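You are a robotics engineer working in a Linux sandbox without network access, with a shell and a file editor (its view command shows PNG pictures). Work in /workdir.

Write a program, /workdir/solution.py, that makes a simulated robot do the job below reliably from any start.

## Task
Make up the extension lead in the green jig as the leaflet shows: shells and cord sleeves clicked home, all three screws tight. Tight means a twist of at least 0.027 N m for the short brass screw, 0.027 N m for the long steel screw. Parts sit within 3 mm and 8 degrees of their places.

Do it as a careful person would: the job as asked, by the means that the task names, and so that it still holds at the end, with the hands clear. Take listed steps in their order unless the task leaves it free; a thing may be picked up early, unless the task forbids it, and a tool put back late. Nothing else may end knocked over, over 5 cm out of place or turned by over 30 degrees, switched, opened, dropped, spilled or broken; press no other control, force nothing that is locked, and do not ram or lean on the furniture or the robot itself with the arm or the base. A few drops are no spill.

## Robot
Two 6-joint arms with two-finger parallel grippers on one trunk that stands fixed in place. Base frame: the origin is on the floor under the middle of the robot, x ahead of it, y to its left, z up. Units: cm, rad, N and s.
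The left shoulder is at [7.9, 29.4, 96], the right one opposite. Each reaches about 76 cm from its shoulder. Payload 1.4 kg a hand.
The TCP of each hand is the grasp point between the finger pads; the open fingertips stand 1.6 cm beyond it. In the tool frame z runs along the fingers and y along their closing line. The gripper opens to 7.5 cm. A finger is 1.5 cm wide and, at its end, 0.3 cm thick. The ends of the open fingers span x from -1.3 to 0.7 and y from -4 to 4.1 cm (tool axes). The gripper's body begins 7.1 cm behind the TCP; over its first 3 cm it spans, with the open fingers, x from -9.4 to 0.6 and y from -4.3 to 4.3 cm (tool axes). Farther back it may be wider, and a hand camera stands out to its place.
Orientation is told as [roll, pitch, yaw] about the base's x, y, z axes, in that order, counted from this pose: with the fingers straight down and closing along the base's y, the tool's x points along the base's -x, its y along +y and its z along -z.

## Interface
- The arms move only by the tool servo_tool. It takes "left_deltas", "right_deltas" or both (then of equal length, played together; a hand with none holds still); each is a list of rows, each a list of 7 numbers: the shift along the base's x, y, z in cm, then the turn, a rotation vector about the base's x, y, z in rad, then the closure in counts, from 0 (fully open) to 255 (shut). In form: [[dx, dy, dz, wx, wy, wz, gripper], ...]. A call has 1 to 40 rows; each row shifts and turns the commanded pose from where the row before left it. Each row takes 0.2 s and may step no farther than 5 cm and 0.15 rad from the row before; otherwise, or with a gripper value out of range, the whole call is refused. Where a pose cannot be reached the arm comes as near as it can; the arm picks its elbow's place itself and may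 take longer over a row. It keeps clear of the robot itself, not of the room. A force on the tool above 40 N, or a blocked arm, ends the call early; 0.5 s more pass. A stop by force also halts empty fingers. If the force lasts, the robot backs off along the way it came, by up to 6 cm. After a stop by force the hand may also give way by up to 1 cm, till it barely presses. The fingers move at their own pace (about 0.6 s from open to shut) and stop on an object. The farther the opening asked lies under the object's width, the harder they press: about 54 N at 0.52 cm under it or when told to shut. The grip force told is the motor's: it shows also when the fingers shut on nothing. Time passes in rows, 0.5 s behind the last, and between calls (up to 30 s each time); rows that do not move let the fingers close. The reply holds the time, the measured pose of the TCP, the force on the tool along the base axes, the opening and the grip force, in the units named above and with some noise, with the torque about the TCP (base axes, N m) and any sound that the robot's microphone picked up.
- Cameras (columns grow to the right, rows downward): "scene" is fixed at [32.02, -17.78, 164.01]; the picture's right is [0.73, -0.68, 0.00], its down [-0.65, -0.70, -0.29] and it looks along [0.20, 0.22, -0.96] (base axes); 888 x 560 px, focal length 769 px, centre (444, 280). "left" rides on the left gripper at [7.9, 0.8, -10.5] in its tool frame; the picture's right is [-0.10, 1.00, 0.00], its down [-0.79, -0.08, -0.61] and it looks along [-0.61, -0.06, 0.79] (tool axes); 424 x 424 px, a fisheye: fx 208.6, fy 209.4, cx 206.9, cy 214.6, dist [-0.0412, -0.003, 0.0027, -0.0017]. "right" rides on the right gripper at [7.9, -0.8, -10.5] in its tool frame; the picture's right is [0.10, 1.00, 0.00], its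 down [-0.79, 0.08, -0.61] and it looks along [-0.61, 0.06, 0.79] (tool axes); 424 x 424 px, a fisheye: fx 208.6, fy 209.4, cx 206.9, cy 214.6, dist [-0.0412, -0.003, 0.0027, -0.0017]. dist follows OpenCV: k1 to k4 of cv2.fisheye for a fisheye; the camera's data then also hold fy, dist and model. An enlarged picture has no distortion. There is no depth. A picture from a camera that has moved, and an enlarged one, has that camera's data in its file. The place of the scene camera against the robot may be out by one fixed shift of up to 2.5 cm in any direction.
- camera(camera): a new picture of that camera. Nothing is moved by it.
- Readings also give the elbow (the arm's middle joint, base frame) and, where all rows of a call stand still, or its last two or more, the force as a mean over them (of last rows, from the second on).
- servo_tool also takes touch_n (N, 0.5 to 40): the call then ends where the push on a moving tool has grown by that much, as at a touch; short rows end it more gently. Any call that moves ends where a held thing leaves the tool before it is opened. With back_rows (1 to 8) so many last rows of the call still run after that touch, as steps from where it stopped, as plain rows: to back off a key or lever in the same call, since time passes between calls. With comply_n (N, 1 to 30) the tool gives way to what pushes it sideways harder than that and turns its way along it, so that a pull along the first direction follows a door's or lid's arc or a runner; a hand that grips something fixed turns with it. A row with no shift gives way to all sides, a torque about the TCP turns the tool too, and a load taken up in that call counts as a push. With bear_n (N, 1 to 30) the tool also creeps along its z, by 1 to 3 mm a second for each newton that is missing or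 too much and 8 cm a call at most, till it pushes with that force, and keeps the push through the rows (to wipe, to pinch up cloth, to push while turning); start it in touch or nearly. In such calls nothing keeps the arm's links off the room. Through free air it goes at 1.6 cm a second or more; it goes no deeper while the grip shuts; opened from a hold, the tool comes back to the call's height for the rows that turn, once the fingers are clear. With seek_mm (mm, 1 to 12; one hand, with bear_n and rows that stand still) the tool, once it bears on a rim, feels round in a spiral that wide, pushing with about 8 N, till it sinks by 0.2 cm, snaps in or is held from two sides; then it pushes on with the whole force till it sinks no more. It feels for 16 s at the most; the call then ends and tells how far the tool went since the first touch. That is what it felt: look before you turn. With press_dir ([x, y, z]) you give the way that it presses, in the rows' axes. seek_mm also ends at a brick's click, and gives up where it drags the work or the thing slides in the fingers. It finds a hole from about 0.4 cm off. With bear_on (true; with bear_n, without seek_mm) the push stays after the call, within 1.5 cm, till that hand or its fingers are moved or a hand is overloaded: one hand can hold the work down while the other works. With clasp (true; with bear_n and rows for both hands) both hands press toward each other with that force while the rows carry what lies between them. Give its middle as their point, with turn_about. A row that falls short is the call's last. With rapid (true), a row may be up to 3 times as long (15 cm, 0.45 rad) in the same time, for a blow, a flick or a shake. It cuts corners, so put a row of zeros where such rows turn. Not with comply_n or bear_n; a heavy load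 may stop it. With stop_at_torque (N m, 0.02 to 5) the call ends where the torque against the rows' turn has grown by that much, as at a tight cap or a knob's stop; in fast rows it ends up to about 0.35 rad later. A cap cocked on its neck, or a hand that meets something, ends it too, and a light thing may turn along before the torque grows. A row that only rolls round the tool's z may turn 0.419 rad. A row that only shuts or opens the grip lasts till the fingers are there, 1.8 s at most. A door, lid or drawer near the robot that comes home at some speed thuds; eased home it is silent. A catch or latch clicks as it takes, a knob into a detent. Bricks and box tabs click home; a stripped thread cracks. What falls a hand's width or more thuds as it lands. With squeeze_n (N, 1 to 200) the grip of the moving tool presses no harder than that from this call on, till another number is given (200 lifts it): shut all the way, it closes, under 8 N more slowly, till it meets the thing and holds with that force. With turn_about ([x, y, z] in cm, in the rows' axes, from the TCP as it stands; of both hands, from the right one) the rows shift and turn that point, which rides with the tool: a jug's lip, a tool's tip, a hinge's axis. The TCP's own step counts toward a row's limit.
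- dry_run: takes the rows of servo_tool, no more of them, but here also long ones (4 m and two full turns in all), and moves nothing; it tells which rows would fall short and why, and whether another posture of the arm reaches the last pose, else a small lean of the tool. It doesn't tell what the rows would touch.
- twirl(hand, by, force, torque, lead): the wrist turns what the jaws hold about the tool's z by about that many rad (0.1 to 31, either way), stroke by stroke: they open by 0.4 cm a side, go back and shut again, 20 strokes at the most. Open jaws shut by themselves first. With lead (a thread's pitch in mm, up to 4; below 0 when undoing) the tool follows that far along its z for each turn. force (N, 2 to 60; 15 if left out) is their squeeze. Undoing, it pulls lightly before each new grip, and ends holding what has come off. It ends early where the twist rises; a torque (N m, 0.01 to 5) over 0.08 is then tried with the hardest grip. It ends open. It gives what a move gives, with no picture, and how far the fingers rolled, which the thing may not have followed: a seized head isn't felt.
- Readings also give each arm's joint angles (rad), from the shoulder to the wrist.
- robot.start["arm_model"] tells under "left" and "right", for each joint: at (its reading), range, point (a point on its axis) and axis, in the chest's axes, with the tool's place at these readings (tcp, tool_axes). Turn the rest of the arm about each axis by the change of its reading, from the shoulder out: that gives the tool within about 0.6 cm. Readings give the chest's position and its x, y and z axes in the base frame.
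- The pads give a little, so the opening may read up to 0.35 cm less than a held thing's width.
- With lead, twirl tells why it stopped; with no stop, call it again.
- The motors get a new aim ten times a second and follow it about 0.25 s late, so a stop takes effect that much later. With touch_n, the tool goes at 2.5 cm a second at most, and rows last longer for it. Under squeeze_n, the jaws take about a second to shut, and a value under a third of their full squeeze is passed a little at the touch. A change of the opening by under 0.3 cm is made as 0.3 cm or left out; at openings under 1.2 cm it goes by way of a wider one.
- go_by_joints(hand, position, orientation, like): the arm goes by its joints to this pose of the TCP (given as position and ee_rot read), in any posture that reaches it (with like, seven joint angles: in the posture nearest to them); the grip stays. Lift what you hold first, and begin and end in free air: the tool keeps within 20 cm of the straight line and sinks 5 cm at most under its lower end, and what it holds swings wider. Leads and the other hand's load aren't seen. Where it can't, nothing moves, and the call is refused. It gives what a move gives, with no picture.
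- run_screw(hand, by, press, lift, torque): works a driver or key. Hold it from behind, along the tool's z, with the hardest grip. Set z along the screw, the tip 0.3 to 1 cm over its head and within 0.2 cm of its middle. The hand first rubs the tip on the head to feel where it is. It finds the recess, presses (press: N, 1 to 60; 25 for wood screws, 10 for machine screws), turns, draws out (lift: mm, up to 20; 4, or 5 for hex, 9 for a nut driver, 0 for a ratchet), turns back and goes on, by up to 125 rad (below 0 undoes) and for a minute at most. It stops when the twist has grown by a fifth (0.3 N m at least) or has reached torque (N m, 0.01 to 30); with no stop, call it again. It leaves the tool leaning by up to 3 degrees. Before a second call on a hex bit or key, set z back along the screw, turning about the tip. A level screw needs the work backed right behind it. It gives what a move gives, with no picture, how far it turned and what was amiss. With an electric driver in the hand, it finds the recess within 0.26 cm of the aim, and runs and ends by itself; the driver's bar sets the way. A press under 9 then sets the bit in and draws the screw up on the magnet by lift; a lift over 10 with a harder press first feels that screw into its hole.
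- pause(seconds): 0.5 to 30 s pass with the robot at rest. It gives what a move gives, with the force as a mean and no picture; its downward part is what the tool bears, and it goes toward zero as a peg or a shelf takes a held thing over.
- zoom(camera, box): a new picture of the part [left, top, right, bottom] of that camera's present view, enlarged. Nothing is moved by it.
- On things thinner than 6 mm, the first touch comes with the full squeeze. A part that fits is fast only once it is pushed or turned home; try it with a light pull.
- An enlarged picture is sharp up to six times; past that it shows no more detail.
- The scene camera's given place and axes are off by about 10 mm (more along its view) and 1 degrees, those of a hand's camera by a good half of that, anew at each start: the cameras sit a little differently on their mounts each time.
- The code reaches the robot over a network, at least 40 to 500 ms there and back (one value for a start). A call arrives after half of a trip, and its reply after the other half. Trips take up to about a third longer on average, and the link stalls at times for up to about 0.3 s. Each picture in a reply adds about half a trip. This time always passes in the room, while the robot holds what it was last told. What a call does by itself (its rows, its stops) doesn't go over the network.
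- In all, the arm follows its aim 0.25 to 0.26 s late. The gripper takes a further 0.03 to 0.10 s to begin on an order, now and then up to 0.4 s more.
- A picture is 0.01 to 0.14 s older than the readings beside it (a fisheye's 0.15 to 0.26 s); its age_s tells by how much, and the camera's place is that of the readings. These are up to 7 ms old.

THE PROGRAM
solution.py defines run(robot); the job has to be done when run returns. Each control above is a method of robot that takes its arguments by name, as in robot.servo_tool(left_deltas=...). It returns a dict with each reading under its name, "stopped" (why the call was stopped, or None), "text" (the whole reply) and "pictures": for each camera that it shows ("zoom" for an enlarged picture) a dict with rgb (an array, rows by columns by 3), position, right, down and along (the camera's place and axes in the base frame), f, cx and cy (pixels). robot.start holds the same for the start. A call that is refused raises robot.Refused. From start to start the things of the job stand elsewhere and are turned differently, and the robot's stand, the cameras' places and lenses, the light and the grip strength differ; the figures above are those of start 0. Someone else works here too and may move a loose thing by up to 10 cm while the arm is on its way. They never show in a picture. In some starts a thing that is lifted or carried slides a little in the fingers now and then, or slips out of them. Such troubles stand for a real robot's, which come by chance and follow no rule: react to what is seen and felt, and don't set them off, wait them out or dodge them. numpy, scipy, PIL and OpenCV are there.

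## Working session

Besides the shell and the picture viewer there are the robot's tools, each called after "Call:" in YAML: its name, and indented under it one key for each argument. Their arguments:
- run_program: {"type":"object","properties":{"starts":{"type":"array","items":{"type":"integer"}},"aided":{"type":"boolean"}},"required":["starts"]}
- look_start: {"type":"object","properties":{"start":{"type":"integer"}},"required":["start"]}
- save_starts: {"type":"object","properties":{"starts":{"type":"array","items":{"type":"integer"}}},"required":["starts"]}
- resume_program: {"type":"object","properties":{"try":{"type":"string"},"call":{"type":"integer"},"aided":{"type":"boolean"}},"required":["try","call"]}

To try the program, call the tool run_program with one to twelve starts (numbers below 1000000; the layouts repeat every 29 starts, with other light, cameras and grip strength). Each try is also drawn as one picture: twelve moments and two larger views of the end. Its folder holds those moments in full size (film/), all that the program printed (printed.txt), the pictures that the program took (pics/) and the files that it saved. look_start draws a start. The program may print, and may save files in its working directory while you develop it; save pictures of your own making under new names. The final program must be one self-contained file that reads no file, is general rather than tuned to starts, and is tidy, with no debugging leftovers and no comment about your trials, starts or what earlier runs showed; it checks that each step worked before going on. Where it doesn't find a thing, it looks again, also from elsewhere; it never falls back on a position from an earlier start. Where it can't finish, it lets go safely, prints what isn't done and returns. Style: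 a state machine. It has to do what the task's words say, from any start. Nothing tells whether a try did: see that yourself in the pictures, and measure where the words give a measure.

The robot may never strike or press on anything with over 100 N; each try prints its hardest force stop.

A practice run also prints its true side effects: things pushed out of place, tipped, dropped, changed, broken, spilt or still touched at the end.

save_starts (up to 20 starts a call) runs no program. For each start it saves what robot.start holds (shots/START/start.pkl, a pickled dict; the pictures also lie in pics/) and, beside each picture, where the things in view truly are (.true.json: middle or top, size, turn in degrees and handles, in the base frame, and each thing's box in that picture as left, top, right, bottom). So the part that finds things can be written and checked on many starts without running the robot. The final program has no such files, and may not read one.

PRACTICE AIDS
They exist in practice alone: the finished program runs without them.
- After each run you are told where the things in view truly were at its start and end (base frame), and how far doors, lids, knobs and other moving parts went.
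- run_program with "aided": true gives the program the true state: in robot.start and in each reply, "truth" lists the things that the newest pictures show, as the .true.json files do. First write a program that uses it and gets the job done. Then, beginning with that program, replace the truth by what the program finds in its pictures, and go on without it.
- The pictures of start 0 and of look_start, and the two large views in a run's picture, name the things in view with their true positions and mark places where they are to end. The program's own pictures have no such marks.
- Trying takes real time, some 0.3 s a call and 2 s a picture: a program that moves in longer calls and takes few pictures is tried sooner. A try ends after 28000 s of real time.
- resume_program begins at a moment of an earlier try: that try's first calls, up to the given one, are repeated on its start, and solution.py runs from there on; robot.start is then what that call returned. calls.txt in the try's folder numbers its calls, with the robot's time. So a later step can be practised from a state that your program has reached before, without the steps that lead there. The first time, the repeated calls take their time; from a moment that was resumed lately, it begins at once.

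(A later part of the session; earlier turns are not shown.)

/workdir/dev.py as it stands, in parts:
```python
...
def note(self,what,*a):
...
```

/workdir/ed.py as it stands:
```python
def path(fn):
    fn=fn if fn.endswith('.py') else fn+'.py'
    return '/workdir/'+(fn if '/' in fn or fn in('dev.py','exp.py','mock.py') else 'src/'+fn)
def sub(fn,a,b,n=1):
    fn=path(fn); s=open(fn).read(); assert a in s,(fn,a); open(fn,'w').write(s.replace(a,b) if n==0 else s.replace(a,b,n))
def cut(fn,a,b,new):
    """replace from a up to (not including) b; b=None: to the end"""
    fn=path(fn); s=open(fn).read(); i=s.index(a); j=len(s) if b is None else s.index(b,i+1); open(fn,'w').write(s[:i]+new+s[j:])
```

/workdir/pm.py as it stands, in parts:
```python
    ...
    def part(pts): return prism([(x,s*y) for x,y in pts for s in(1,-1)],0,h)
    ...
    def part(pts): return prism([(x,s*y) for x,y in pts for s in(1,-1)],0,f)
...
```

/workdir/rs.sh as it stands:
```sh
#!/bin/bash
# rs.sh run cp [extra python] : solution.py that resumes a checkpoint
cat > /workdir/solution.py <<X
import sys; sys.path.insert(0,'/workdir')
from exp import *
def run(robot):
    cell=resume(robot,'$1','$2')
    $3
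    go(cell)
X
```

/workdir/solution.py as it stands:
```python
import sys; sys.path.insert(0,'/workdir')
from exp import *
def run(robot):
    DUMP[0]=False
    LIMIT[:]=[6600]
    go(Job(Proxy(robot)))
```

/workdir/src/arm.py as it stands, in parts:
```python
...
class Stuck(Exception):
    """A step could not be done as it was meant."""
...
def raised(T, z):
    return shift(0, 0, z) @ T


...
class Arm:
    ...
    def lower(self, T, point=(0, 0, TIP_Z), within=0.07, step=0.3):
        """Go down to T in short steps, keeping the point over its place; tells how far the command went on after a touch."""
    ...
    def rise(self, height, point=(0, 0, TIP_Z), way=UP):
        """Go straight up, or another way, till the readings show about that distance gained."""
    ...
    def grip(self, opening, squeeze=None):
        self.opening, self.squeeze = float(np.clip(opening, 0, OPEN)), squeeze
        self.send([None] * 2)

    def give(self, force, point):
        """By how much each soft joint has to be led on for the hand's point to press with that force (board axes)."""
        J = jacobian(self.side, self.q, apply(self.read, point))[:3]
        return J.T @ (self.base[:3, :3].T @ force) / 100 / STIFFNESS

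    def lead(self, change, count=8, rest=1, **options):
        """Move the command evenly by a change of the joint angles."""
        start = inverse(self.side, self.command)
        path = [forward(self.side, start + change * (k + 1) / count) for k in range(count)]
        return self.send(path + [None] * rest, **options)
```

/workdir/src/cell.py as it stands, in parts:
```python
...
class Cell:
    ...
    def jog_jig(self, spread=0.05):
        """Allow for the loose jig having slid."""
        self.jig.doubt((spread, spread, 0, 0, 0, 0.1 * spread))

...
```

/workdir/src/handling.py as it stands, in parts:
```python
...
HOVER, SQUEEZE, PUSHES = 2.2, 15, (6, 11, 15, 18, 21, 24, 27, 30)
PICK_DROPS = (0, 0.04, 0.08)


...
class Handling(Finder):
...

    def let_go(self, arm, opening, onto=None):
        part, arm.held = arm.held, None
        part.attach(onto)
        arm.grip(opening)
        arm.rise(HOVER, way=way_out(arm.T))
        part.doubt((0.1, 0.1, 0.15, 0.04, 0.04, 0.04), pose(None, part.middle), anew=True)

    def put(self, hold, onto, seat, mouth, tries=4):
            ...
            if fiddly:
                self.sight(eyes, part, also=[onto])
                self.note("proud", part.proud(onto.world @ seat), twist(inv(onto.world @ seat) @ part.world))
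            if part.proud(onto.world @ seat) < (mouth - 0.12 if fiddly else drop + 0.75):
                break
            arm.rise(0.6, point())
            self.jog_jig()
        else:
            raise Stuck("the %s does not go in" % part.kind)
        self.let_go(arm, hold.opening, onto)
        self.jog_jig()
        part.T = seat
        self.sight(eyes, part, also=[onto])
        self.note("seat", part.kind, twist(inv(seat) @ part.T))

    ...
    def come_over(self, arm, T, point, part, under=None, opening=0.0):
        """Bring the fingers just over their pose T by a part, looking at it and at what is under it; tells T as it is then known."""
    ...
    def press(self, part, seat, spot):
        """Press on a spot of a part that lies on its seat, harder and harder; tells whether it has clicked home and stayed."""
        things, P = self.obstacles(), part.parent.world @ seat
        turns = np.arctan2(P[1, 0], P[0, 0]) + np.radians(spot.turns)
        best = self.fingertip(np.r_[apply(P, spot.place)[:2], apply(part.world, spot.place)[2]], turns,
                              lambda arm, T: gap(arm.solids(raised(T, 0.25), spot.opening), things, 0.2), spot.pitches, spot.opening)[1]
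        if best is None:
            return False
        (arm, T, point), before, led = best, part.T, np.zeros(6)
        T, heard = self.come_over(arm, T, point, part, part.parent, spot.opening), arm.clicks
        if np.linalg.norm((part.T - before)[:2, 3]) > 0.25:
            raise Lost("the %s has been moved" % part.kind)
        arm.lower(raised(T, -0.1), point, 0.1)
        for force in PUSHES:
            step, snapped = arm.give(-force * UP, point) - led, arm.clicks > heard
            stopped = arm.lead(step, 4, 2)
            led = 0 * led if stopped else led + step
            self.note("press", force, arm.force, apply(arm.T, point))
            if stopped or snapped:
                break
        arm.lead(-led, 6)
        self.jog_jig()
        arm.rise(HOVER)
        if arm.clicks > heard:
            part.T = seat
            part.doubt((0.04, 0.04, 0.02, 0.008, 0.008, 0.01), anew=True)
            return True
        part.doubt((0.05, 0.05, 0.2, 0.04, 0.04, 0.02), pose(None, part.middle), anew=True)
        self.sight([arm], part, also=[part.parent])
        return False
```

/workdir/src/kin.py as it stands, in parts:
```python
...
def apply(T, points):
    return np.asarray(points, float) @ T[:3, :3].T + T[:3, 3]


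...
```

```bash
cd /workdir; awk '{n=substr($1,2)+0} n>=831 && n<=1010' runs/080_start59/log.txt | sed -E 's/ +/ /g; s/\[ /[/g' | cut -c1-200 | head -90; cat src/parts.py | sed -n 1,173p | grep -n -i -E "sleeve|cord|notch|neck" | cut -c1-240; cat src/grips.py | grep -n -i -E "sleeve" | cut -c1-240
```

```text
[831 1750s] look #138 r 0.61/0.61 u2=8 black_sleeve:0.58/1279(63) f:0.91/166(27) f:0.79/411(42) | b:-0.07,-0.01,-0.03,0.3,-1.9,0.2 h:-0.02,-0.00,-0.01,0.0,-0.0,0.0 h:0.03,-0.02,0.02,0.1,0.1,0.2
[831 1750s] == ROUTE black sleeve real 2410 cpu 377
[831 1750s] step SEAT 0.073 True
[831 1750s] == SEAT black sleeve real 2411 cpu 377
[831 1750s] PUT right tilt=[12. -1.] x=[-1. 0.1] open=1.98 cost=0.04 gT=[1.35 0. 1.49] w=0.88 drop=0.10 [5.02 0. 0.86 0. 0. 0. ]
[833 1761s] spotter 1.58
[837 1768s] look #139 r 0.61/0.56 u2=20 jig:0.67/2195(106) cream_lower:0.64/3264(113) black_sleeve:0.52/1265(51) f:0.67/159(17) f:0.76/381(38) | b:0.00,-0.00,0.00,-0.1,-0.0,-0.0 c:0.00,-0.00,0.00,-0.0
[843 1775s] look #140 r 0.59/0.56 u2=15 jig:0.66/2140(103) cream_lower:0.66/3317(118) black_sleeve:0.44/1260(36) f:0.74/157(19) f:0.70/393(35) | b:-0.00,-0.00,0.00,-0.1,0.1,-0.0 c:0.00,-0.00,-0.00,-0.
[846 1782s] put (array([0.066, 0.067, -0.101]), array([0. , -0.001, -0.002])) [0.295 -0.415 1.196]
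[851 1787s] look #141 r 0.59/0.55 u2=57 jig:0.66/2306(107) cream_lower:0.64/3374(110) black_sleeve:0.46/1461(44) f:0.57/89(8) f:0.81/294(35) | b:-0.05,0.11,0.19,3.8,2.9,6.9 c:-0.00,-0.00,0.00,-0.0,-0.
[851 1787s] seat black sleeve [-0.054 0.11 0.193 0.065 0.051 0.12 ]
[851 1787s] == CHECK black sleeve real 2479 cpu 385
[851 1787s] TRUE [5.2 -4.7 2.5 4. 6. ] est [5.22 -4.55 2.47]
[851 1787s] check black sleeve [-0.054 0.11 0.193 0.065 0.051 0.12 ] 0.223
[851 1787s] == PRESS black sleeve real 2479 cpu 385
[855 1795s] look #142 r 0.54 u2=14 jig:0.58/626(33) cream_lower:0.61/2204(56) black_sleeve:0.47/703(23) | b:0.00,-0.00,0.00,-0.2,0.0,-0.1
[857 1798s] look #143 r 0.55 u2=4 jig:0.66/706(43) cream_lower:0.61/2214(55) black_sleeve:0.47/688(23) | b:0.00,-0.00,0.00,-0.0,0.0,-0.0
[863 1807s] press 6 [0.301 -0.823 7.572] [4.68 -4.747 2.419]
[864 1809s] press 11 [0.98 -1.896 13.543] [4.783 -4.859 2.285]
[865 1811s] press 15 [1.049 -0.932 17.326] [4.742 -4.976 2.211]
[866 1813s] press 18 [0.863 -1.099 20.303] [4.811 -5.01 2.131]
[867 1815s] press 21 [0.641 -1.387 22.538] [4.873 -5.221 1.955]
[868 1817s] press 24 [1.146 -1.573 25.549] [4.893 -5.305 1.863]
[869 1819s] press 27 [0.693 -1.238 25.891] [4.98 -5.543 1.377]
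[870 1821s] press 30 [0.928 -2.306 28.959] [5.045 -5.543 1.313]
[874 1827s] look #144 r 0.58 u2=25 jig:0.70/698(47) cream_lower:0.64/2302(61) black_sleeve:0.53/724(29) | b:0.00,0.06,-0.00,-0.6,-0.0,5.2
[874 1827s] pressed (-0.75, 0, 0.14) [-0.054 0.167 0.196 0.054 0.048 0.209]
[878 1833s] look #145 r 0.57 u2=6 jig:0.67/715(44) cream_lower:0.63/2322(59) black_sleeve:0.54/711(31) | b:-0.00,-0.00,0.01,0.4,-0.1,0.1 c:-0.00,0.00,0.00,0.0,0.0,-0.0
[883 1839s] look #146 r 0.53 u2=4 jig:0.57/605(31) cream_lower:0.61/2223(57) black_sleeve:0.47/694(23) | b:-0.00,0.00,0.01,0.3,-0.1,0.0 c:-0.00,0.00,0.00,0.0,0.0,0.0
[889 1848s] press 6 [0.675 -0.56 8.338] [4.891 -4.762 2.396]
[890 1850s] press 11 [0.191 -0.782 12.563] [5.027 -4.856 2.277]
[891 1852s] press 15 [-0.09 -0.438 16.346] [5.01 -4.964 2.194]
[892 1854s] press 18 [0.795 -1.423 19.349] [5.008 -5.003 2.137]
[893 1855s] press 21 [0.418 -1.661 22.474] [5.185 -5.204 1.918]
[894 1857s] press 24 [1.127 -2.195 24.492] [5.147 -5.293 1.86 ]
[895 1859s] press 27 [0.298 -0.883 25.903] [5.264 -5.466 1.46 ]
[896 1861s] press 30 [0.323 -1.026 28.672] [5.216 -5.566 1.319]
[900 1867s] look #147 r 0.58 u2=3 jig:0.71/668(47) cream_lower:0.64/2261(61) black_sleeve:0.50/706(26) | b:0.02,0.00,-0.05,0.9,-0.0,0.0
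[900 1867s] pressed (-0.6, 0, 0.14) [-0.045 0.175 0.164 0.082 0.048 0.21 ]
[905 1886s] look #148 r 0.54 u2=21 jig:0.64/1477(54) cream_lower:0.61/2030(55) black_sleeve:0.41/733(17) | b:-0.03,-0.01,0.06,-1.2,0.2,-0.3 c:-0.00,-0.00,0.00,0.0,-0.0,-0.0
[907 1889s] look #149 r 0.58 u2=2 jig:0.69/1596(63) cream_lower:0.64/1951(58) black_sleeve:0.43/726(19) | b:-0.00,-0.00,0.00,0.1,-0.1,-0.0 c:-0.00,-0.00,0.00,0.0,-0.0,0.0
[916 1903s] press 6 [0.975 -2.569 12.395] [4.299 -4.816 2.439]
[917 1905s] press 11 [1.336 -2.684 17.766] [4.296 -4.842 2.37 ]
[918 1907s] press 15 [0.914 -1.961 21.613] [4.292 -4.922 2.27 ]
[919 1909s] press 18 [1.214 -2.032 23.384] [4.323 -4.942 2.2 ]
[920 1911s] press 21 [1.188 -2.309 26.441] [4.383 -5.184 2.001]
[921 1913s] press 24 [1.099 -1.898 27.985] [4.453 -5.333 1.653]
[922 1915s] press 27 [0.765 -2.281 30.709] [4.528 -5.394 1.464]
[923 1916s] STOPPED stopped in row 4 (right hand): the arm was blocked (hand on something outside); the commanded pose is now the measured one
[923 1916s] press 30 [-0.201 -0.103 0.198] [3.944 -4.845 2.714]
[927 1923s] look #150 r 0.56 u2=3 jig:0.68/1395(59) cream_lower:0.66/2318(64) black_sleeve:0.43/760(19) | b:-0.03,0.01,-0.05,1.2,-1.2,0.8
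[927 1923s] pressed (-1.15, 0, 0.12) [-0.101 0.153 0.178 0.086 0.03 0.217]
[932 1931s] look #151 r 0.59 u2=2 jig:0.70/1333(61) cream_lower:0.66/1828(61) black_sleeve:0.44/779(21) | b:0.00,-0.00,0.00,0.1,-0.1,-0.1
[935 1935s] look #152 r 0.60 u2=1 jig:0.71/1353(63) cream_lower:0.67/1696(60) black_sleeve:0.41/649(17) | b:-0.00,0.00,-0.00,-0.1,-0.1,0.0
[945 1950s] press 6 [0.207 -0.342 13.288] [4.759 -4.882 2.41 ]
[946 1952s] press 11 [0.887 -2.603 17.465] [4.859 -4.912 2.322]
[947 1954s] press 15 [1.11 -2.54 20.527] [4.873 -4.92 2.276]
[948 1956s] press 18 [0.832 -2.651 23.864] [4.86 -4.965 2.197]
[949 1958s] press 21 [0.182 -1.22 26.949] [4.926 -5.193 2.038]
[950 1960s] press 24 [0.463 -1.201 28.71 ] [5.01 -5.247 1.77 ]
[951 1962s] STOPPED stopped in row 6 (right hand): the arm was blocked (hand on something outside); the commanded pose is now the measured one
[951 1962s] press 27 [1.043 -2.797 30.934] [4.931 -5.012 2.691]
[955 1968s] look #153 r 0.58 u2=4 jig:0.68/1304(58) cream_lower:0.66/2011(62) black_sleeve:0.47/808(25) | b:-0.01,0.02,-0.05,0.7,-0.3,1.5
[955 1968s] pressed (-0.6, 0, 0.14) [-0.117 0.17 0.129 0.1 0.021 0.243]
[955 1968s] trouble the black sleeve does not click
[955 1968s] == RECOVER black sleeve real 2644 cpu 398
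[958 1975s] look #154 r 0.61 u2=4 jig:0.64/1313(52) | h:-0.07,-0.03,0.02,0.0,-0.0,-0.0
[962 1986s] look #155 r 0.60 u2=13 jig:0.65/1212(52) | h:0.15,0.10,0.00,-0.1,0.2,-0.2
[966 1995s] look #156 r 0.59 u2=6 jig:0.68/1309(58) | h:-0.07,0.11,0.01,-0.1,0.1,-0.1
[967 1995s] closeups #157
[967 1995s] examined #158 l 0.55/0.43/0.36 u2=1 black_sleeve:0.45/2588(69) | b:0.03,0.03,0.03,-0.3,0.6,-0.4 [68, 64]
[967 1995s] found black sleeve 22.78 1.0 [5.297 -4.619 2.43 0.067 0.032 0.175]
[967 1995s] == PICK black sleeve real 2690 cpu 406
[967 1995s] route black sleeve 1.203
[967 1995s] PICK right tilt=[-13. -4.] x=[1. 0.2] open=1.98 cost=0.34 gT=[1.35 0. 1.51] w=0.88 drop=0.00 [5.3 -4.62 2.43 3.86 1.84 10.02]
[969 2009s] spotter 1.074
[974 2017s] look #159 r 0.50/0.56 u2=17 jig:0.75/1926(116) black_sleeve:0.48/1197(45) f:0.56/257(18) f:0.84/271(35) | b:-0.03,-0.01,0.03,-0.8,0.5,-0.3 h:0.06,0.04,-0.03,-0.1,0.1,-0.1 h:0.06,0.00,-0.08
[977 2022s] look #160 r 0.47/0.59 u2=9 jig:0.74/1833(111) black_sleeve:0.47/1225(44) f:0.56/309(20) f:0.84/307(38) | b:0.00,-0.00,-0.00,-0.1,0.0,-0.0 h:0.00,0.00,-0.01,0.0,0.0,-0.0 h:-0.04,0.02,0.00,-
[990 2042s] shut [-0.091 0.024 -0.137 -0.002 -0. 0.003] 0.81 0.88 28.0
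[994 2047s] look #161 r 0.51/0.54 u2=24 jig:0.67/2022(103) black_sleeve:0.47/772(33) f:0.32/322(5) f:0.84/356(42) | b:-0.06,-0.02,-0.08,-1.2,-1.7,0.3 h:0.01,-0.04,0.03,0.0,0.0,-0.1 h:0.02,0.04,-0.02,-
[994 2047s] == ROUTE black sleeve real 2755 cpu 414
[994 2047s] step SEAT 0.211 True
[994 2047s] == SEAT black sleeve real 2756 cpu 414
[994 2047s] PUT right tilt=[-12. 2.] x=[1. -0.1] open=1.98 cost=0.12 gT=[1.35 0. 1.51] w=0.88 drop=0.10 [5.02 0. 0.86 0. 0. 0. ]
[995 2052s] spotter 1.088
[998 2054s] look #162 r 0.57/0.53 u2=16 jig:0.71/2080(112) cream_lower:0.64/3162(110) black_sleeve:0.50/772(37) f:0.32/292(4) f:0.31/305(4) | b:-0.00,-0.00,-0.00,-0.3,-0.1,-0.0 c:-0.00,-0.00,0.00,0.0,
[1002 2060s] look #163 r 0.58/0.55 u2=11 jig:0.71/2135(113) cream_lower:0.65/2990(110) black_sleeve:0.51/763(39) f:0.32/287(4) f:0.35/294(6) | b:-0.00,0.00,0.00,-0.2,-0.1,0.0 c:-0.00,-0.00,0.00,-0.0,-
[1004 2065s] put (array([0.066, -0.047, -0.126]), array([0.001, -0.003, 0.003])) [-0.306 0.087 1. ]
[1009 2070s] look #164 r 0.51/0.53 u2=27 jig:0.74/2402(128) cream_lower:0.63/3766(111) black_sleeve:0.47/1290(43) f:0.55/163(12) f:0.40/176(6) | b:-0.08,0.08,0.23,4.1,3.5,7.3 h:-0.01,-0.00,-0.00,-0.0,
[1009 2070s] seat black sleeve [-0.085 0.083 0.232 0.071 0.061 0.127]
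4:# Board and jig axes: x toward the cord ends, y away from the robot, z up from the board's top.
101:def sleeve(bends, end):
139:    "black sleeve": sleeve([(-1.24, 0.25), (-1.38, 0.86), (-1.53, POLE_Y), (-1.7, POLE_Y)], -2.11),
140:    "white sleeve": sleeve([(-1.36, 0.24), (-1.94, 0.82), (-2.29, POLE_Y), (-2.73, POLE_Y)], -3.13),
62:def sleeve_grips():
76:    "black sleeve": sleeve_grips(), "white sleeve": sleeve_grips(), "prong": prong_grips(), "rail": rail_grips(),
```

```bash
cd /workdir; sed -n 60,150p src/parts.py | cut -c1-260; sed -n 55,80p src/grips.py; cat src/hand.py; ls runs/080_start59 | head -40; ls runs/080_start59/film
```

```text
    h = BLOCK_SEAM
    pieces = [box(-4.79, 4.79, -1.83, 1.83, 0, 0.2), box(-4.79, -4.6, -1.83, 1.83, 0, h), box(4.09, 4.79, -1.83, 1.83, 0, 0.69)]
    pieces += mirrored(box(-4.79, 4.79, 1.63, 1.83, 0, h), box(4.09, 4.79, 0.3, 1.83, 0, h))
    pieces += [lathe([(0.15, 0.38), (0.89, 0.38)], x, 0, 16) for x in BLOCK_SCREWS]
    tab = ((0.28, 0.15), (0.43, 0.15), (0.43, 0.73), (0.4, 0.73), (0.28, 0.52))
    stop = ((3.75, 0.15), (3.93, 0.15), (3.93, 0.54), (3.88, 0.54), (3.75, 0.41))
    for s in (1, -1):
        pieces += mirrored(*[np.array([(x + d, POLE_Y + s * y, z) for d in (-0.3, 0.3) for y, z in tab]) for x in (-2.9, 1.9)])
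        pieces += mirrored(np.array([(RAIL_X + s * x, POLE_Y + d, z) for d in (-0.25, 0.25) for x, z in stop]))
    return Solid(pieces, 0.1, [ring(x, 0, 0.89, 0.23, 12) for x in BLOCK_SCREWS])


def block_upper():
    a, b, h, k = 4.8, 1.85, 1.13, 0.11
    body = np.vstack([box(-a, a, k - b, b - k, 0, h - k), box(k - a, a - k, -b, b, 0, h - k), box(k - a, a - k, k - b, b - k, 0, h)])
    holes = [ring(x, 0, h, 0.32, 16) for x in BLOCK_SCREWS]
    holes += [ring(RAIL_X + x, y, h, 0.246, 16) for x in (-2.8, 0, 2.8) for y in (POLE_Y, -POLE_Y)]
    return Solid([body], 0.1, holes)


PLUG_OUTLINE = ((-1.85, 1.43), (-1.68, 1.43), (-1.5, 1.37), (0.14, 1.37), (0.49, 1.28), (0.84, 0.98), (1.15, 0.86),
                (1.45, 0.86), (1.73, 0.96), (1.85, 0.96))


def plug_slab(height):
    return [prism([(x, s * y) for x, y in PLUG_OUTLINE[a:b] for s in (1, -1)], 0, height)
            for a, b in ((0, 3), (2, 6), (5, 7), (6, 8), (7, 10))]


def plug_lower():
    h = 0.68
    pieces = plug_slab(0.15)
    for (x0, y0), (x1, y1) in zip(PLUG_OUTLINE[:-1], PLUG_OUTLINE[1:]):
        pieces += mirrored(prism([(x0, y0), (x1, y1), (x1, y1 - 0.14), (x0, y0 - 0.14)], 0, h))
    pieces += [box(-1.85, -1.66, -0.74, 0.74, 0, h), box(-1.85, -1.66, -1.35, 1.35, 0, 0.49), box(1.16, 1.52, -0.8, 0.8, 0, 0.5),
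               box(1.67, 1.85, -0.88, 0.88, 0, 0.5), lathe([(0.05, 0.38), (h, 0.38)], PLUG_SCREW, 0, 16)]
    pieces += mirrored(box(-1.85, -1.66, 1.17, 1.38, 0, h), box(-1.75, -0.76, 0.56, 0.66, 0, h), box(-0.75, -0.67, 0.65, 1.3, 0, 0.48),
                       box(1.16, 1.52, 0.3, 0.8, 0, h), box(1.67, 1.85, 0.3, 0.88, 0, h))
    return Solid(pieces, 0.07, [ring(PLUG_SCREW, 0, h, 0.16, 12)])


def sleeve(bends, end):
    lead = [(-1.05, 0.1)] + bends
    return Solid([rounded(0, 1.8, -0.44, 0.44, -0.45, 0.45, 0.04), box(-1.07, 0.1, -0.25, 0.25, -0.1, 0.14)]
                 + mirrored(*wire(lead, 0.1), *wire([bends[-1], (end, POLE_Y)], 0.06)), 0.07)


def prong():
    pin = lathe([(-1.35, 0.1), (-1.2, 0.2), (0.68, 0.2)], 0.15, 0, 16)[:, ::-1]
    foot = np.vstack([box(0.63, 1.35, -0.25, 0.25, -0.25, -0.02), box(0.7, 1.28, -0.18, 0.18, -0.35, -0.02)])
    return Solid([pin, box(0.63, 0.97, -0.24, 0.24, -0.05, 0.35), foot], 0.05)


def rail():
    strip = np.vstack([box(-3.7, 3.7, -0.24, 0.24, -0.43, -0.27), box(-3.6, 3.6, -0.14, 0.14, -0.55, -0.27)])
    clips = mirrored(*[box(x - 0.4, x + 0.4, 0.16, 0.21, -0.3, 0.56) for x in (-2.8, 0, 2.8)])
    return Solid([strip, box(-3.18, 3.18, -0.03, 0.03, -0.3, 0.33)] + clips, 0.08)


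def screw(length):
    """Its origin is the top of the head, and z points from the tip to the head."""
    return Solid([lathe([(-0.255, 0.272), (0, 0.272)], sides=16),
                  lathe([(-length, 0.04), (0.17 - length, 0.145), (-0.1, 0.145)], sides=12)], 0.04)


def driver():
    """Its origin is the middle of the blade's edge."""
    return Solid([lathe([(0.9, 0.19), (6.4, 0.19)], sides=12), lathe([(6.18, 0.8), (6.4, 1.02), (7.42, 0.82)], sides=24),
                  lathe([(7.42, 0.82), (8.27, 1.03), (13.0, 1.04), (13.4, 0.62)], sides=24)], 0.15,
                 plain=[lathe([(0, 0.15), (1.0, 0.19)], sides=8)])


SOLIDS = {
    "jig": Solid(jig_pieces(), 0.12),
    "board": Solid(board_pieces(), 0.12, [ring(-28.8, y, 0.9, 0.19, 12) for y in (-1.0, -4.5, -8.0)] + [ring(*DRIVER_STAND, 0.41, 16)]),
    "cream lower shell": block_lower(),
    "cream upper shell": block_upper(),
    "white lower shell": plug_lower(),
    "white upper shell": Solid(plug_slab(0.66), 0.07, [ring(PLUG_SCREW, 0, 0.68, 0.295, 16)]),
    "black sleeve": sleeve([(-1.24, 0.25), (-1.38, 0.86), (-1.53, POLE_Y), (-1.7, POLE_Y)], -2.11),
    "white sleeve": sleeve([(-1.36, 0.24), (-1.94, 0.82), (-2.29, POLE_Y), (-2.73, POLE_Y)], -3.13),
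    "prong": prong(),
    "rail": rail(),
    "steel screw": screw(1.8),
    "brass screw": screw(1.4),
    "screwdriver": driver(),
}
for name in ("prong", "rail", "brass screw"):
    SOLIDS[name].brass = True
SIDE, OVER = rx(np.pi / 2), rx(np.pi)
RESTS = {
    clips, half = [(x, 0, 0.0) for x in (0, -2.8, 2.8)], (0.4, 0.21, 0.555)
    grips = [*pinches(clips, half, "y", "-z +z", 0.4), *pinches(clips, half, "z", "-y +y", 0.33)]
    for grip in grips:
        grip.cost += 0.15 * abs(grip.T[0, 3])
    return grips


def sleeve_grips():
    half = (0.6, 0.44, 0.45)
    return [*pinches([(0.55, 0, 0)], half, "y", "-z", 0.62), *pinches([(0.9, 0, 0), (1.15, 0, 0)], half, "y", "-z", 0.62, 0.6),
            *pinches([(1.25, 0, 0)], half, "y", "+z", 0.62, 0.5),
            *pinches([(1.25, 0, 0)], half, "z", "-y +y", 0.62, 0.5)]


GRIPS = {
    "cream lower shell": [*shell_grips((0, -2.4, 2.4), (0.6, 1.83, 0.45), 0.62),
                          *pinches([(x, 0, 0.45) for x in BLOCK_SCREWS], (0.38, 0.38, 0.45), "x", "-z", 0.5, 0.5, STEEP)],
    "cream upper shell": shell_grips((0, -2.4, 2.4), (0.6, 1.85, 0.565), 0.75),
    "white lower shell": [*shell_grips((-0.55, -0.25), (0.6, 1.37, 0.34), 0.48),
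                          *pinches([(PLUG_SCREW, 0, 0.34)], (0.38, 0.38, 0.34), "x", "-z", 0.38, 0.5, STEEP)],
    "white upper shell": shell_grips((-0.55, -0.25), (0.6, 1.37, 0.34), 0.5),
    "black sleeve": sleeve_grips(), "white sleeve": sleeve_grips(), "prong": prong_grips(), "rail": rail_grips(),
    "steel screw": screw_grips(1.45, 0.42), "brass screw": screw_grips(1.17, 0.38),
    "jig": [*pinches([(x, BLOCK_Y, 2.3) for x in (4.1, -4.1)], (0.2, 2.3, 0.5), "y", "-z", 0.85)],
}

from parts import *

# ---------------------------------------------------------------- the hand, in tool axes

TIP_Z, EDGE_X, OPEN = 1.6, 0.7, 7.5


def finger_pieces():
    """The finger on the +y side, with the inner face of its tip at y = 0."""
    def section(z, back, outer):
        inner = 0.046 * (TIP_Z - z)
        return [(EDGE_X, inner + 0.05, z), (EDGE_X - 0.05, inner, z), (EDGE_X, outer - 0.05, z), (EDGE_X - 0.05, outer, z),
                (back, inner, z), (back, outer * (1 if z > 0 else 0.85), z)]
    end = [(x, y, TIP_Z) for x in (0.54, -0.45) for y in (0.025, 0.277)]
    levels = [section(*s) for s in ((1.46, -0.6, 0.327), (-1.16, -3.05, 0.79), (-3.1, -4.68, 1.6), (-4.6, -6.85, 2.23), (-5.9, -9.6, 2.4))]
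    return [np.array(end + levels[0] + levels[1])] + [np.array(a + b) for a, b in zip(levels[1:-1], levels[2:])]


def finger(sign):
    pieces = [p * (1, sign, 1) for p in finger_pieces()]
    solid = Solid(pieces[:2], 0.12, plain=pieces[2:] + [box(-9.6, 0.8, 0, sign * 2.4, -7.1, -5.3)])
    solid.sharp[:], solid.halo = False, 0.04
    return solid


def palm(side):
    y = 0.8 * SIDES[side]
    return Solid([], plain=[box(-9.6, 0.8, -4.3, 4.3, -9.0, -6.2), lathe([(-26, 3.0), (-9, 3.0)], -TCP_OFFSET, 0, 8),
                            box(-9.4, -7, -1.5, 1.5, -11, -9), box(-2, 6.0, y - 0.5, y + 0.5, -12.7, -11.7)])


def camera_mount(side):
    s = SIDES[side]
    return camera_pose(dict(position=(7.9, 0.8 * s, -10.5), right=(-0.1 * s, 1, 0), down=(-0.79, -0.08 * s, -0.61),
                            along=(-0.61, -0.06 * s, 0.79)))


FINGERS = {sign: finger(sign) for sign in (1, -1)}
CAMERA_HOUSING = Solid([], plain=[box(-1.2, 1.2, -1.2, 1.2, -2.6, -0.2)])
calls.txt
cp_1009.pkl
cp_11.pkl
cp_1115.pkl
cp_1127.pkl
cp_1148.pkl
cp_1165.pkl
cp_123.pkl
cp_1266.pkl
cp_1278.pkl
cp_1298.pkl
cp_1312.pkl
cp_1338.pkl
cp_1355.pkl
cp_1452.pkl
cp_1464.pkl
cp_147.pkl
cp_1487.pkl
cp_1506.pkl
cp_159.pkl
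cp_1603.pkl
cp_1615.pkl
cp_1636.pkl
cp_1656.pkl
cp_1754.pkl
cp_1767.pkl
cp_1791.pkl
cp_1818.pkl
cp_183.pkl
cp_1925.pkl
cp_1937.pkl
cp_1955.pkl
cp_1982.pkl
cp_203.pkl
cp_2075.pkl
cp_2087.pkl
cp_2105.pkl
cp_2130.pkl
cp_22.pkl
cp_2237.pkl
00_0s.png
01_87s.png
02_196s.png
03_412s.png
04_792s.png
05_1087s.png
06_1654s.png
07_2252s.png
08_2919s.png
09_3408s.png
10_3981s.png
11_4539s.png
```

```bash
cd /workdir; python3 sh2.py 3 080_59:840-875:30 && echo ok; cat sh2.py | head -30
```

```text
7
ok
"""sh2.py cols run:call-call[:crop] ... : overlays of the looks in those call ranges -> pics/a.png"""
import sys,glob,re,os
from dbg import *
cols=int(sys.argv[1]); ims=[]
for a in sys.argv[2:]:
    run,rng,*crop=a.split(':'); d=glob.glob('/workdir/runs/'+run.replace('_','_start'))[-1]; lo,hi=map(int,(rng+'-'+rng).split('-')[:2])
    for l in open(d+'/log.txt'):
        m=re.match(r'\[(\d+) \d+s\] \w+ #(\d+)',l)
        if m and lo<=int(m[1])<=hi and os.path.exists(d+'/dbg/%04d.jpg'%int(m[2])):
            im=np.array(Image.open(d+'/dbg/%04d.jpg'%int(m[2])))
            new=[im[:,k:k+424] for k in range(0,im.shape[1],424)] if im.shape[0]==424 else [cv2.resize(im[:,164:724],(424,424),interpolation=cv2.INTER_AREA)]
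            if crop: c=int(crop[0]); new=[cv2.resize(x[c:-c,c:-c],(424,424),interpolation=cv2.INTER_CUBIC) for x in new]
            for x in new: x=x.copy(); cv2.putText(x,'%s c%s'%(run,m[1]),(4,418),0,.5,(255,255,255),1); ims.append(x)
ims=[cv2.resize(x,(340,340),interpolation=cv2.INTER_AREA) for x in ims]
grid(ims,cols,'/workdir/pics/a.png'); print(len(ims))
```

View /workdir/pics/a.png

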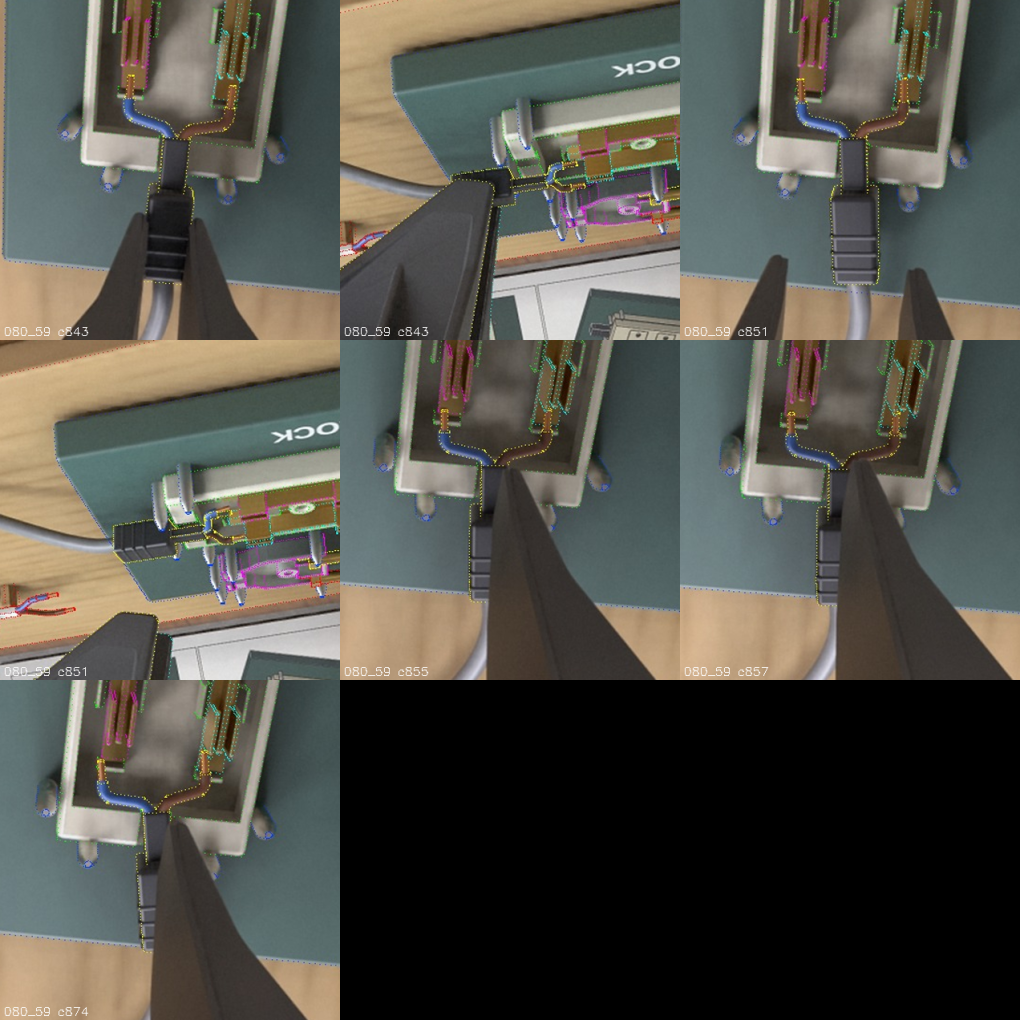

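```bash
cd /workdir; cat > /tmp/e.py <<'EOF'
from ed import *
sub('handling.py','''        (arm, T, point), before, led = best, part.T, np.zeros(6)
        T, heard = self.come_over(arm, T, point, part, part.parent, spot.opening), arm.clicks
''','''        (arm, T, point), before = best, part.T
        T = self.come_over(arm, T, point, part, part.parent, spot.opening)
''')
sub('handling.py','''        arm.lower(raised(T, -0.1), point, 0.1)
        for force in PUSHES:
            step, snapped = arm.give(-force * UP, point) - led, arm.clicks > heard
            stopped = arm.lead(step, 4, 2)
            led = 0 * led if stopped else led + step
            self.note("press", force, arm.force, apply(arm.T, point))
            if stopped or snapped:
                break
        arm.lead(-led, 6)
        self.jog_jig()
        arm.rise(HOVER)
        if arm.clicks > heard:
''','''        arm.lower(raised(T, -0.1), point, 0.1)
        clicked = self.bear_down(arm, point)
        arm.rise(HOVER)
        if clicked:
''')
sub('handling.py','''    def let_go(self, arm, opening, onto=None):''','''    def bear_down(self, arm, point):
        """Press down with a point of the hand, harder and harder; tells whether something has clicked home and stayed."""
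        heard, led = arm.clicks, np.zeros(6)
        for force in PUSHES:
            step, snapped = arm.give(-force * UP, point) - led, arm.clicks > heard
            stopped = arm.lead(step, 4, 2)
            led = 0 * led if stopped else led + step
            self.note("press", force, arm.force, apply(arm.T, point))
            if stopped or snapped:
                break
        arm.lead(-led, 6)
        self.jog_jig()
        return arm.clicks > heard

    def let_go(self, arm, opening, onto=None):''')
sub('handling.py','''            raise Stuck("the %s does not go in" % part.kind)
        self.let_go''','''            raise Stuck("the %s does not go in" % part.kind)
        if part.kind.endswith("sleeve") and onto is not self.board:
            arm.grip(0, 200)
            self.bear_down(arm, apply(part.T, NECK))
        self.let_go''')
sub('handling.py','''PICK_DROPS = (0, 0.04, 0.08)
''','''PICK_DROPS, NECK = (0, 0.04, 0.08), (-0.6, 0, 0)
''')
EOF
python3 /tmp/e.py; cat dev.py | grep -n -i "LIMIT" ; ./rs.sh 080_start59 831 'LIMIT[:]=[700,"cream upper shell","RECOVER"]'; cat solution.py
```

```text
9:LIMIT=[1500]; HOOK=[None]; DUMP=[True]; LOG=None; N=[0]; ROB=[None]; T0=time.time()
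47:        if time.time()-T0>LIMIT[0] or a[0] in LIMIT[1:] or a[0]=='NEXT' and self.wanted in LIMIT[1:]: raise Enough
54:        if what=='trouble' and 'is to be seen' in str(a[0]) or time.time()-T0>LIMIT[0]+400: raise Enough
import sys; sys.path.insert(0,'/workdir')
from exp import *
def run(robot):
    cell=resume(robot,'080_start59','831')
    LIMIT[:]=[700,"cream upper shell","RECOVER"]
    go(cell)
```

Call:
resume_program:
  try: "080_start59"
  call: 831
  aided: true

```text
start 59: the program ran to its end; ended at 1878 s after 83 calls; force stops 0; side effects: none; picture: runs/081_start59/film.png
truly, at the start (base frame, cm): brass prong middle [49.4, 12.2, 73.3], turned 104.0 degrees; brass contact rail middle [48.8, 18.5, 74.3], turned -90.0 degrees; brass prong middle [45.7, 12.9, 73.3], turned -6.0 degrees; brass contact rail middle [54.1, 24.3, 73.5], turned 20.0 degrees; cream lower shell middle [61.0, 18.5, 74.0], turned -90.0 degrees; white upper shell middle [54.6, 9.5, 74.0], turned -90.0 degrees; cream upper shell middle [57.1, 34.3, 73.1], turned 90.0 degrees; white cord sleeve middle [57.0, -16.1, 74.0], turned -90.0 degrees; black cord sleeve middle [51.2, -16.6, 74.0], turned -90.0 degrees; long steel screw middle [50.0, 36.2, 72.2], turned -16.0 degrees; long steel screw middle [46.2, 32.0, 72.2], turned 13.0 degrees; green jig middle [53.8, -2.0, 74.4], turned -90.0 degrees; lead work board middle [53.8, -5.0, 74.6], turned -90.0 degrees; yellow flat screwdriver middle [60.1, 26.8, 79.7], turned -90.0 degrees; short grey cord middle [53.8, -29.6, 73.3]
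truly, at the end (base frame, cm): brass prong middle [56.0, -2.8, 75.0], turned -93.0 degrees; brass contact rail middle [48.4, -1.9, 75.2], turned -93.0 degrees; brass prong middle [54.1, -2.7, 75.0], turned -92.0 degrees; brass contact rail middle [50.3, -1.9, 75.2], turned -93.0 degrees; white lower shell middle [55.0, -4.9, 74.8], turned -93.0 degrees; cream lower shell middle [49.3, -2.4, 74.9], turned -93.0 degrees; white upper shell middle [54.6, 9.5, 74.0], turned -90.0 degrees; cream upper shell middle [57.1, 34.3, 73.1], turned 90.0 degrees; white cord sleeve middle [54.9, -6.5, 75.5], turned -92.0 degrees; black cord sleeve middle [49.0, -7.2, 75.3], turned -93.0 degrees; long steel screw middle [50.0, 36.2, 72.2], turned -16.0 degrees; long steel screw middle [46.2, 32.0, 72.2], turned 13.0 degrees; lead work board middle [53.8, -5.0, 74.6], turned -90.0 degrees; green jig middle [51.9, -2.6, 74.4], turned -93.0 degrees; short grey cord middle [52.1, -20.6, 73.5]; extension lead leaflet middle [77.5, -5.8, 84.4], turned -90.0 degrees
```

```bash
cd /workdir; cat runs/081_start59/log.txt | sed -E 's/ +/ /g; s/\[ /[/g' | grep -v look | cut -c1-170 | head -70
```

```text
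[831 1751s] == ROUTE black sleeve real 0 cpu 3
[831 1751s] step SEAT 0.064 True
[831 1751s] == SEAT black sleeve real 0 cpu 3
[831 1751s] PUT right tilt=[12. -1.] x=[-1. 0.1] open=1.98 cost=0.03 gT=[1.35 0. 1.49] w=0.88 drop=0.10 [5.02 0. 0.86 0. 0. 0. ]
[833 1760s] spotter 1.58
[851 1785s] put (array([-0.006, 0.05 , -0.144]), array([0.005, -0.002, -0.001])) [-0.102 -0.205 0.397]
[853 1788s] press 6 [0.209 -0.54 6.385] [4.911 -4.943 2.206]
[854 1790s] press 11 [-0.1 -2.033 10.625] [4.947 -5.029 2.087]
[855 1792s] SOUND heard: snap
[855 1792s] press 15 [-0.806 0.984 14.77 ] [4.968 -5.091 1.837]
[856 1794s] press 18 [-0.574 0.256 18.582] [5.063 -5.089 1.745]
[861 1800s] seat black sleeve [-0.019 -0.015 -0.003 0.01 -0.016 -0.004]
[861 1800s] == CHECK black sleeve real 40 cpu 8
[861 1800s] TRUE [5.2 -4.8 2.3 -3. 0. ] est [5.26 -4.63 2.26]
[861 1800s] check black sleeve [-0.019 -0.015 -0.003 0.01 -0.016 -0.004] 0.029
[861 1800s] == PRESS black sleeve real 40 cpu 8
[861 1800s] == NEXT white sleeve real 40 cpu 8
[861 1800s] TRUE [5.2 -4.8 2.3 -3. 0. ] est [5.26 -4.63 2.26]
[861 1800s] == PICK white sleeve real 40 cpu 8
[861 1800s] route white sleeve 1.119
[861 1800s] PICK right tilt=[12. 0.] x=[-1. 0.] open=1.98 cost=0.30 gT=[1.35 0. 1.49] w=0.88 drop=0.00 [14.8 3.2 1.05 0. 0. 0. ]
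[863 1806s] spotter 1.629
[878 1825s] shut [-0.038 -0.028 -0.055 0.004 0. -0.005] 0.97 0.88 35.2
[881 1828s] == ROUTE white sleeve real 57 cpu 10
[881 1828s] step SEAT 0.393 False
[881 1828s] == SEAT white sleeve real 57 cpu 10
[881 1828s] PUT right tilt=[12. -0.] x=[-1. 0.1] open=1.98 cost=0.20 gT=[1.42 0.01 1.25] w=0.88 drop=0.10 [2.07 0. 0.66 0. 0. 0. ]
[882 1832s] spotter 1.529
[899 1853s] put (array([0.024, 0.101, -0.09 ]), array([0.003, -0.002, -0.003])) [0.301 -2.006 0.474]
[901 1856s] press 6 [0.264 1.233 7.719] [4.44 1.087 2.116]
[902 1858s] press 11 [0.514 -1.873 11.077] [4.47 0.927 1.902]
[903 1860s] press 15 [0.279 -0.606 14.114] [4.534 0.818 1.585]
[904 1862s] press 18 [0.478 -1.866 17.018] [4.557 0.788 1.41 ]
[905 1864s] press 21 [-0.238 -0.217 19.918] [4.589 0.734 1.309]
[906 1866s] press 24 [-0.151 -0.752 23.151] [4.721 0.578 1.123]
[907 1868s] press 27 [-0.256 -0.338 26.477] [4.753 0.535 1.04 ]
[908 1870s] press 30 [-0.868 -0.858 27.117] [4.816 0.277 0.489]
[914 1877s] seat white sleeve [0.24 0.09 0.295 -0.098 0.062 0.032]
[914 1877s] == CHECK white sleeve real 108 cpu 17
[914 1877s] TRUE [4.5 1.1 2.5 -2. 9. ] est [4.54 1.23 2.41]
[914 1877s] check white sleeve [0.24 0.09 0.295 -0.098 0.062 0.032] 0.338
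[914 1877s] trouble the white sleeve does not sit in its place
[914 1877s] == RECOVER white sleeve real 108 cpu 17
[914 1877s] ENOUGH
```

```bash
cd /workdir; python3 sh2.py 4 081_59:863-914:30; cat runs/081_start59/log.txt | sed -E 's/ +/ /g; s/\[ /[/g' | awk '{n=substr($1,2)+0} n>=863' | grep look | cut -c1-260; sed -n 10,58p src/parts.py | cut -c1-200
```

```text
12
[867 1810s] look #4 r 0.67/0.58 u2=39 white_sleeve:0.64/1672(87) jig:0.72/393(36) f:0.76/163(21) f:0.66/333(28) | w:-0.02,-0.03,0.03,-0.1,0.2,-0.5 h:-0.01,-0.05,-0.07,0.0,0.1,0.4 h:0.15,-0.07,0.03,0.2,0.3,0.4
[873 1817s] look #5 r 0.62/0.58 u2=21 white_sleeve:0.60/1629(77) jig:0.73/389(37) f:0.82/197(27) f:0.67/381(32) | w:-0.00,0.00,-0.00,0.1,-0.0,0.1 h:-0.01,-0.00,-0.02,-0.0,0.0,0.0 h:0.01,-0.05,0.00,0.2,0.2,0.4
[881 1828s] look #6 r 0.63/0.62 u2=37 white_sleeve:0.64/1489(82) jig:0.91/100(18) f:0.83/153(22) f:0.62/398(28) | w:-0.01,-0.01,0.28,-0.1,-0.3,0.0 h:0.01,-0.01,0.01,-0.0,-0.0,-0.0 h:-0.01,-0.01,0.07,0.1,0.2,0.4
[886 1836s] look #7 r 0.62/0.51 u2=45 jig:0.60/2286(88) white_lower:0.54/3228(80) white_sleeve:0.65/1466(83) f:0.71/152(18) f:0.77/356(37) | w:-0.02,0.00,0.01,-0.3,0.2,-0.1 w:0.00,-0.00,0.00,-0.1,-0.0,0.0 h:-0.12,0.18,0.04,-0.1,-0.0,0.1
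[894 1845s] look #8 r 0.61/0.52 u2=15 jig:0.61/2136(90) white_lower:0.54/3333(81) white_sleeve:0.59/1445(70) f:0.80/151(21) f:0.74/369(36) | w:-0.01,0.00,0.00,0.0,0.1,-0.1 w:0.00,0.00,0.00,-0.1,-0.0,0.0 h:-0.01,0.01,0.01,0.0,0.0,0.0
[914 1877s] look #9 r 0.61/0.51 u2=32 jig:0.63/2213(96) white_lower:0.53/3360(76) white_sleeve:0.50/1680(52) f:0.77/94(13) f:0.66/308(27) | w:0.24,0.09,0.30,-5.6,3.6,1.9 w:-0.00,-0.00,0.00,-0.1,-0.0,0.0 h:0.00,-0.02,-0.00,0.0,-0.0,0.0

def rounded(x0, x1, y0, y1, z0, z1, k):
    return np.vstack([box(x0, x1, y0 + k, y1 - k, z0 + k, z1 - k), box(x0 + k, x1 - k, y0, y1, z0 + k, z1 - k),
                      box(x0 + k, x1 - k, y0 + k, y1 - k, z0, z1)])


def wire(points, radius):
    pieces, a = [], np.arange(12) * np.pi / 6
    for p, q in zip(np.array(points[:-1]), np.array(points[1:])):
        t = unit(np.r_[q - p, 0])
        rim = radius * (np.outer(np.cos(a), (-t[1], t[0], 0)) + np.outer(np.sin(a), (0, 0, 1)))
        pieces.append(np.vstack([np.r_[p, 0] - 0.02 * t + rim, np.r_[q, 0] + 0.02 * t + rim]))
    return pieces


JIG_TOP, JIG_CLEAR, BLOCK_Y, PLUG_X, PLUG_Y = 1.4, 1.55, -2.6, 2.2, 3.2
BLOCK_SEAM, PLUG_SEAM = 0.9, 0.7
BLOCK_SCREWS, PLUG_SCREW, RAIL_X, POLE_Y = (-1.9, 0.9), -0.46, -0.5, 0.95
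DRIVER_STAND = np.array([-28.8, 6.3, 4.25])
TABLE_Z, TABLE_EDGE = -1.0, -12.7


def jig_pieces():
    def pin(x, y, top):
        return lathe([(JIG_TOP - 0.05, 0.197), (top - 0.31, 0.197), (top, 0.065)], x, y, 16)
    pieces = [rounded(-7.5, 7.5, -6.2, 6.2, 0.2, JIG_TOP, 0.11), box(-1.29, -0.95, 1.91, 4.49, 1.3, 1.9)]
    for s in (1, -1):
        pieces += [pin(x, BLOCK_Y + s * y, 2.8) for x, y in ((4.1, 2.1), (-4.1, 2.1), (5.05, 1.2), (-5.05, 1.2))]
        pieces += [pin(x, PLUG_Y + s * y, 2.6) for x, y in ((0.65, 1.65), (3.65, 1.2), (4.3, 0.75))]
    return pieces


def board_pieces():
    pieces = [box(-31.95, 37.95, -10.68, 10.65, TABLE_Z, 0),
              lathe([(-0.05, 1.4), (DRIVER_STAND[2], 1.4)], *DRIVER_STAND[:2], 24),
              box(-13.4, -13.0, -0.7, 2.3, -0.05, 0.6), box(-10.2, -9.8, -0.7, 2.3, -0.05, 0.6),
              box(-13.4, -9.5, 6.1, 7.9, -0.05, 0.6), box(-24.35, -16.65, 5.8, 8.6, -0.05, 0.6)]
    pieces += [lathe([(-0.05, 0.7), (0.9, 0.7)], -28.8, y, 16) for y in (-1.0, -4.5, -8.0)]
    for y in (-5.0, -8.5):
        for x in (-23.3, -17.7):
            pieces += [box(x - 0.4, x + 0.4, y - 0.59, y + 0.59, -0.05, 0.75)]
            pieces += [box(x - 0.4, x + 0.4, y + s * 0.29, y + s * 0.59, 0.7, 1.05) for s in (1, -1)]
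    for y in (-4.5, -8.0):
        pieces += [box(-12.8, -12.4, y - 0.39, y + 0.39, -0.05, 1.05), box(-10.9, -10.1, y - 0.39, y + 0.39, -0.05, 0.75)]
    for y in (3.2, -2.6):
        pieces += [box(14.8, 16.6, y - 0.5, y + 0.5, -0.05, 0.6), box(13.75, 14.15, y - 0.25, y + 0.25, -0.05, 0.95)]
    return pieces
```

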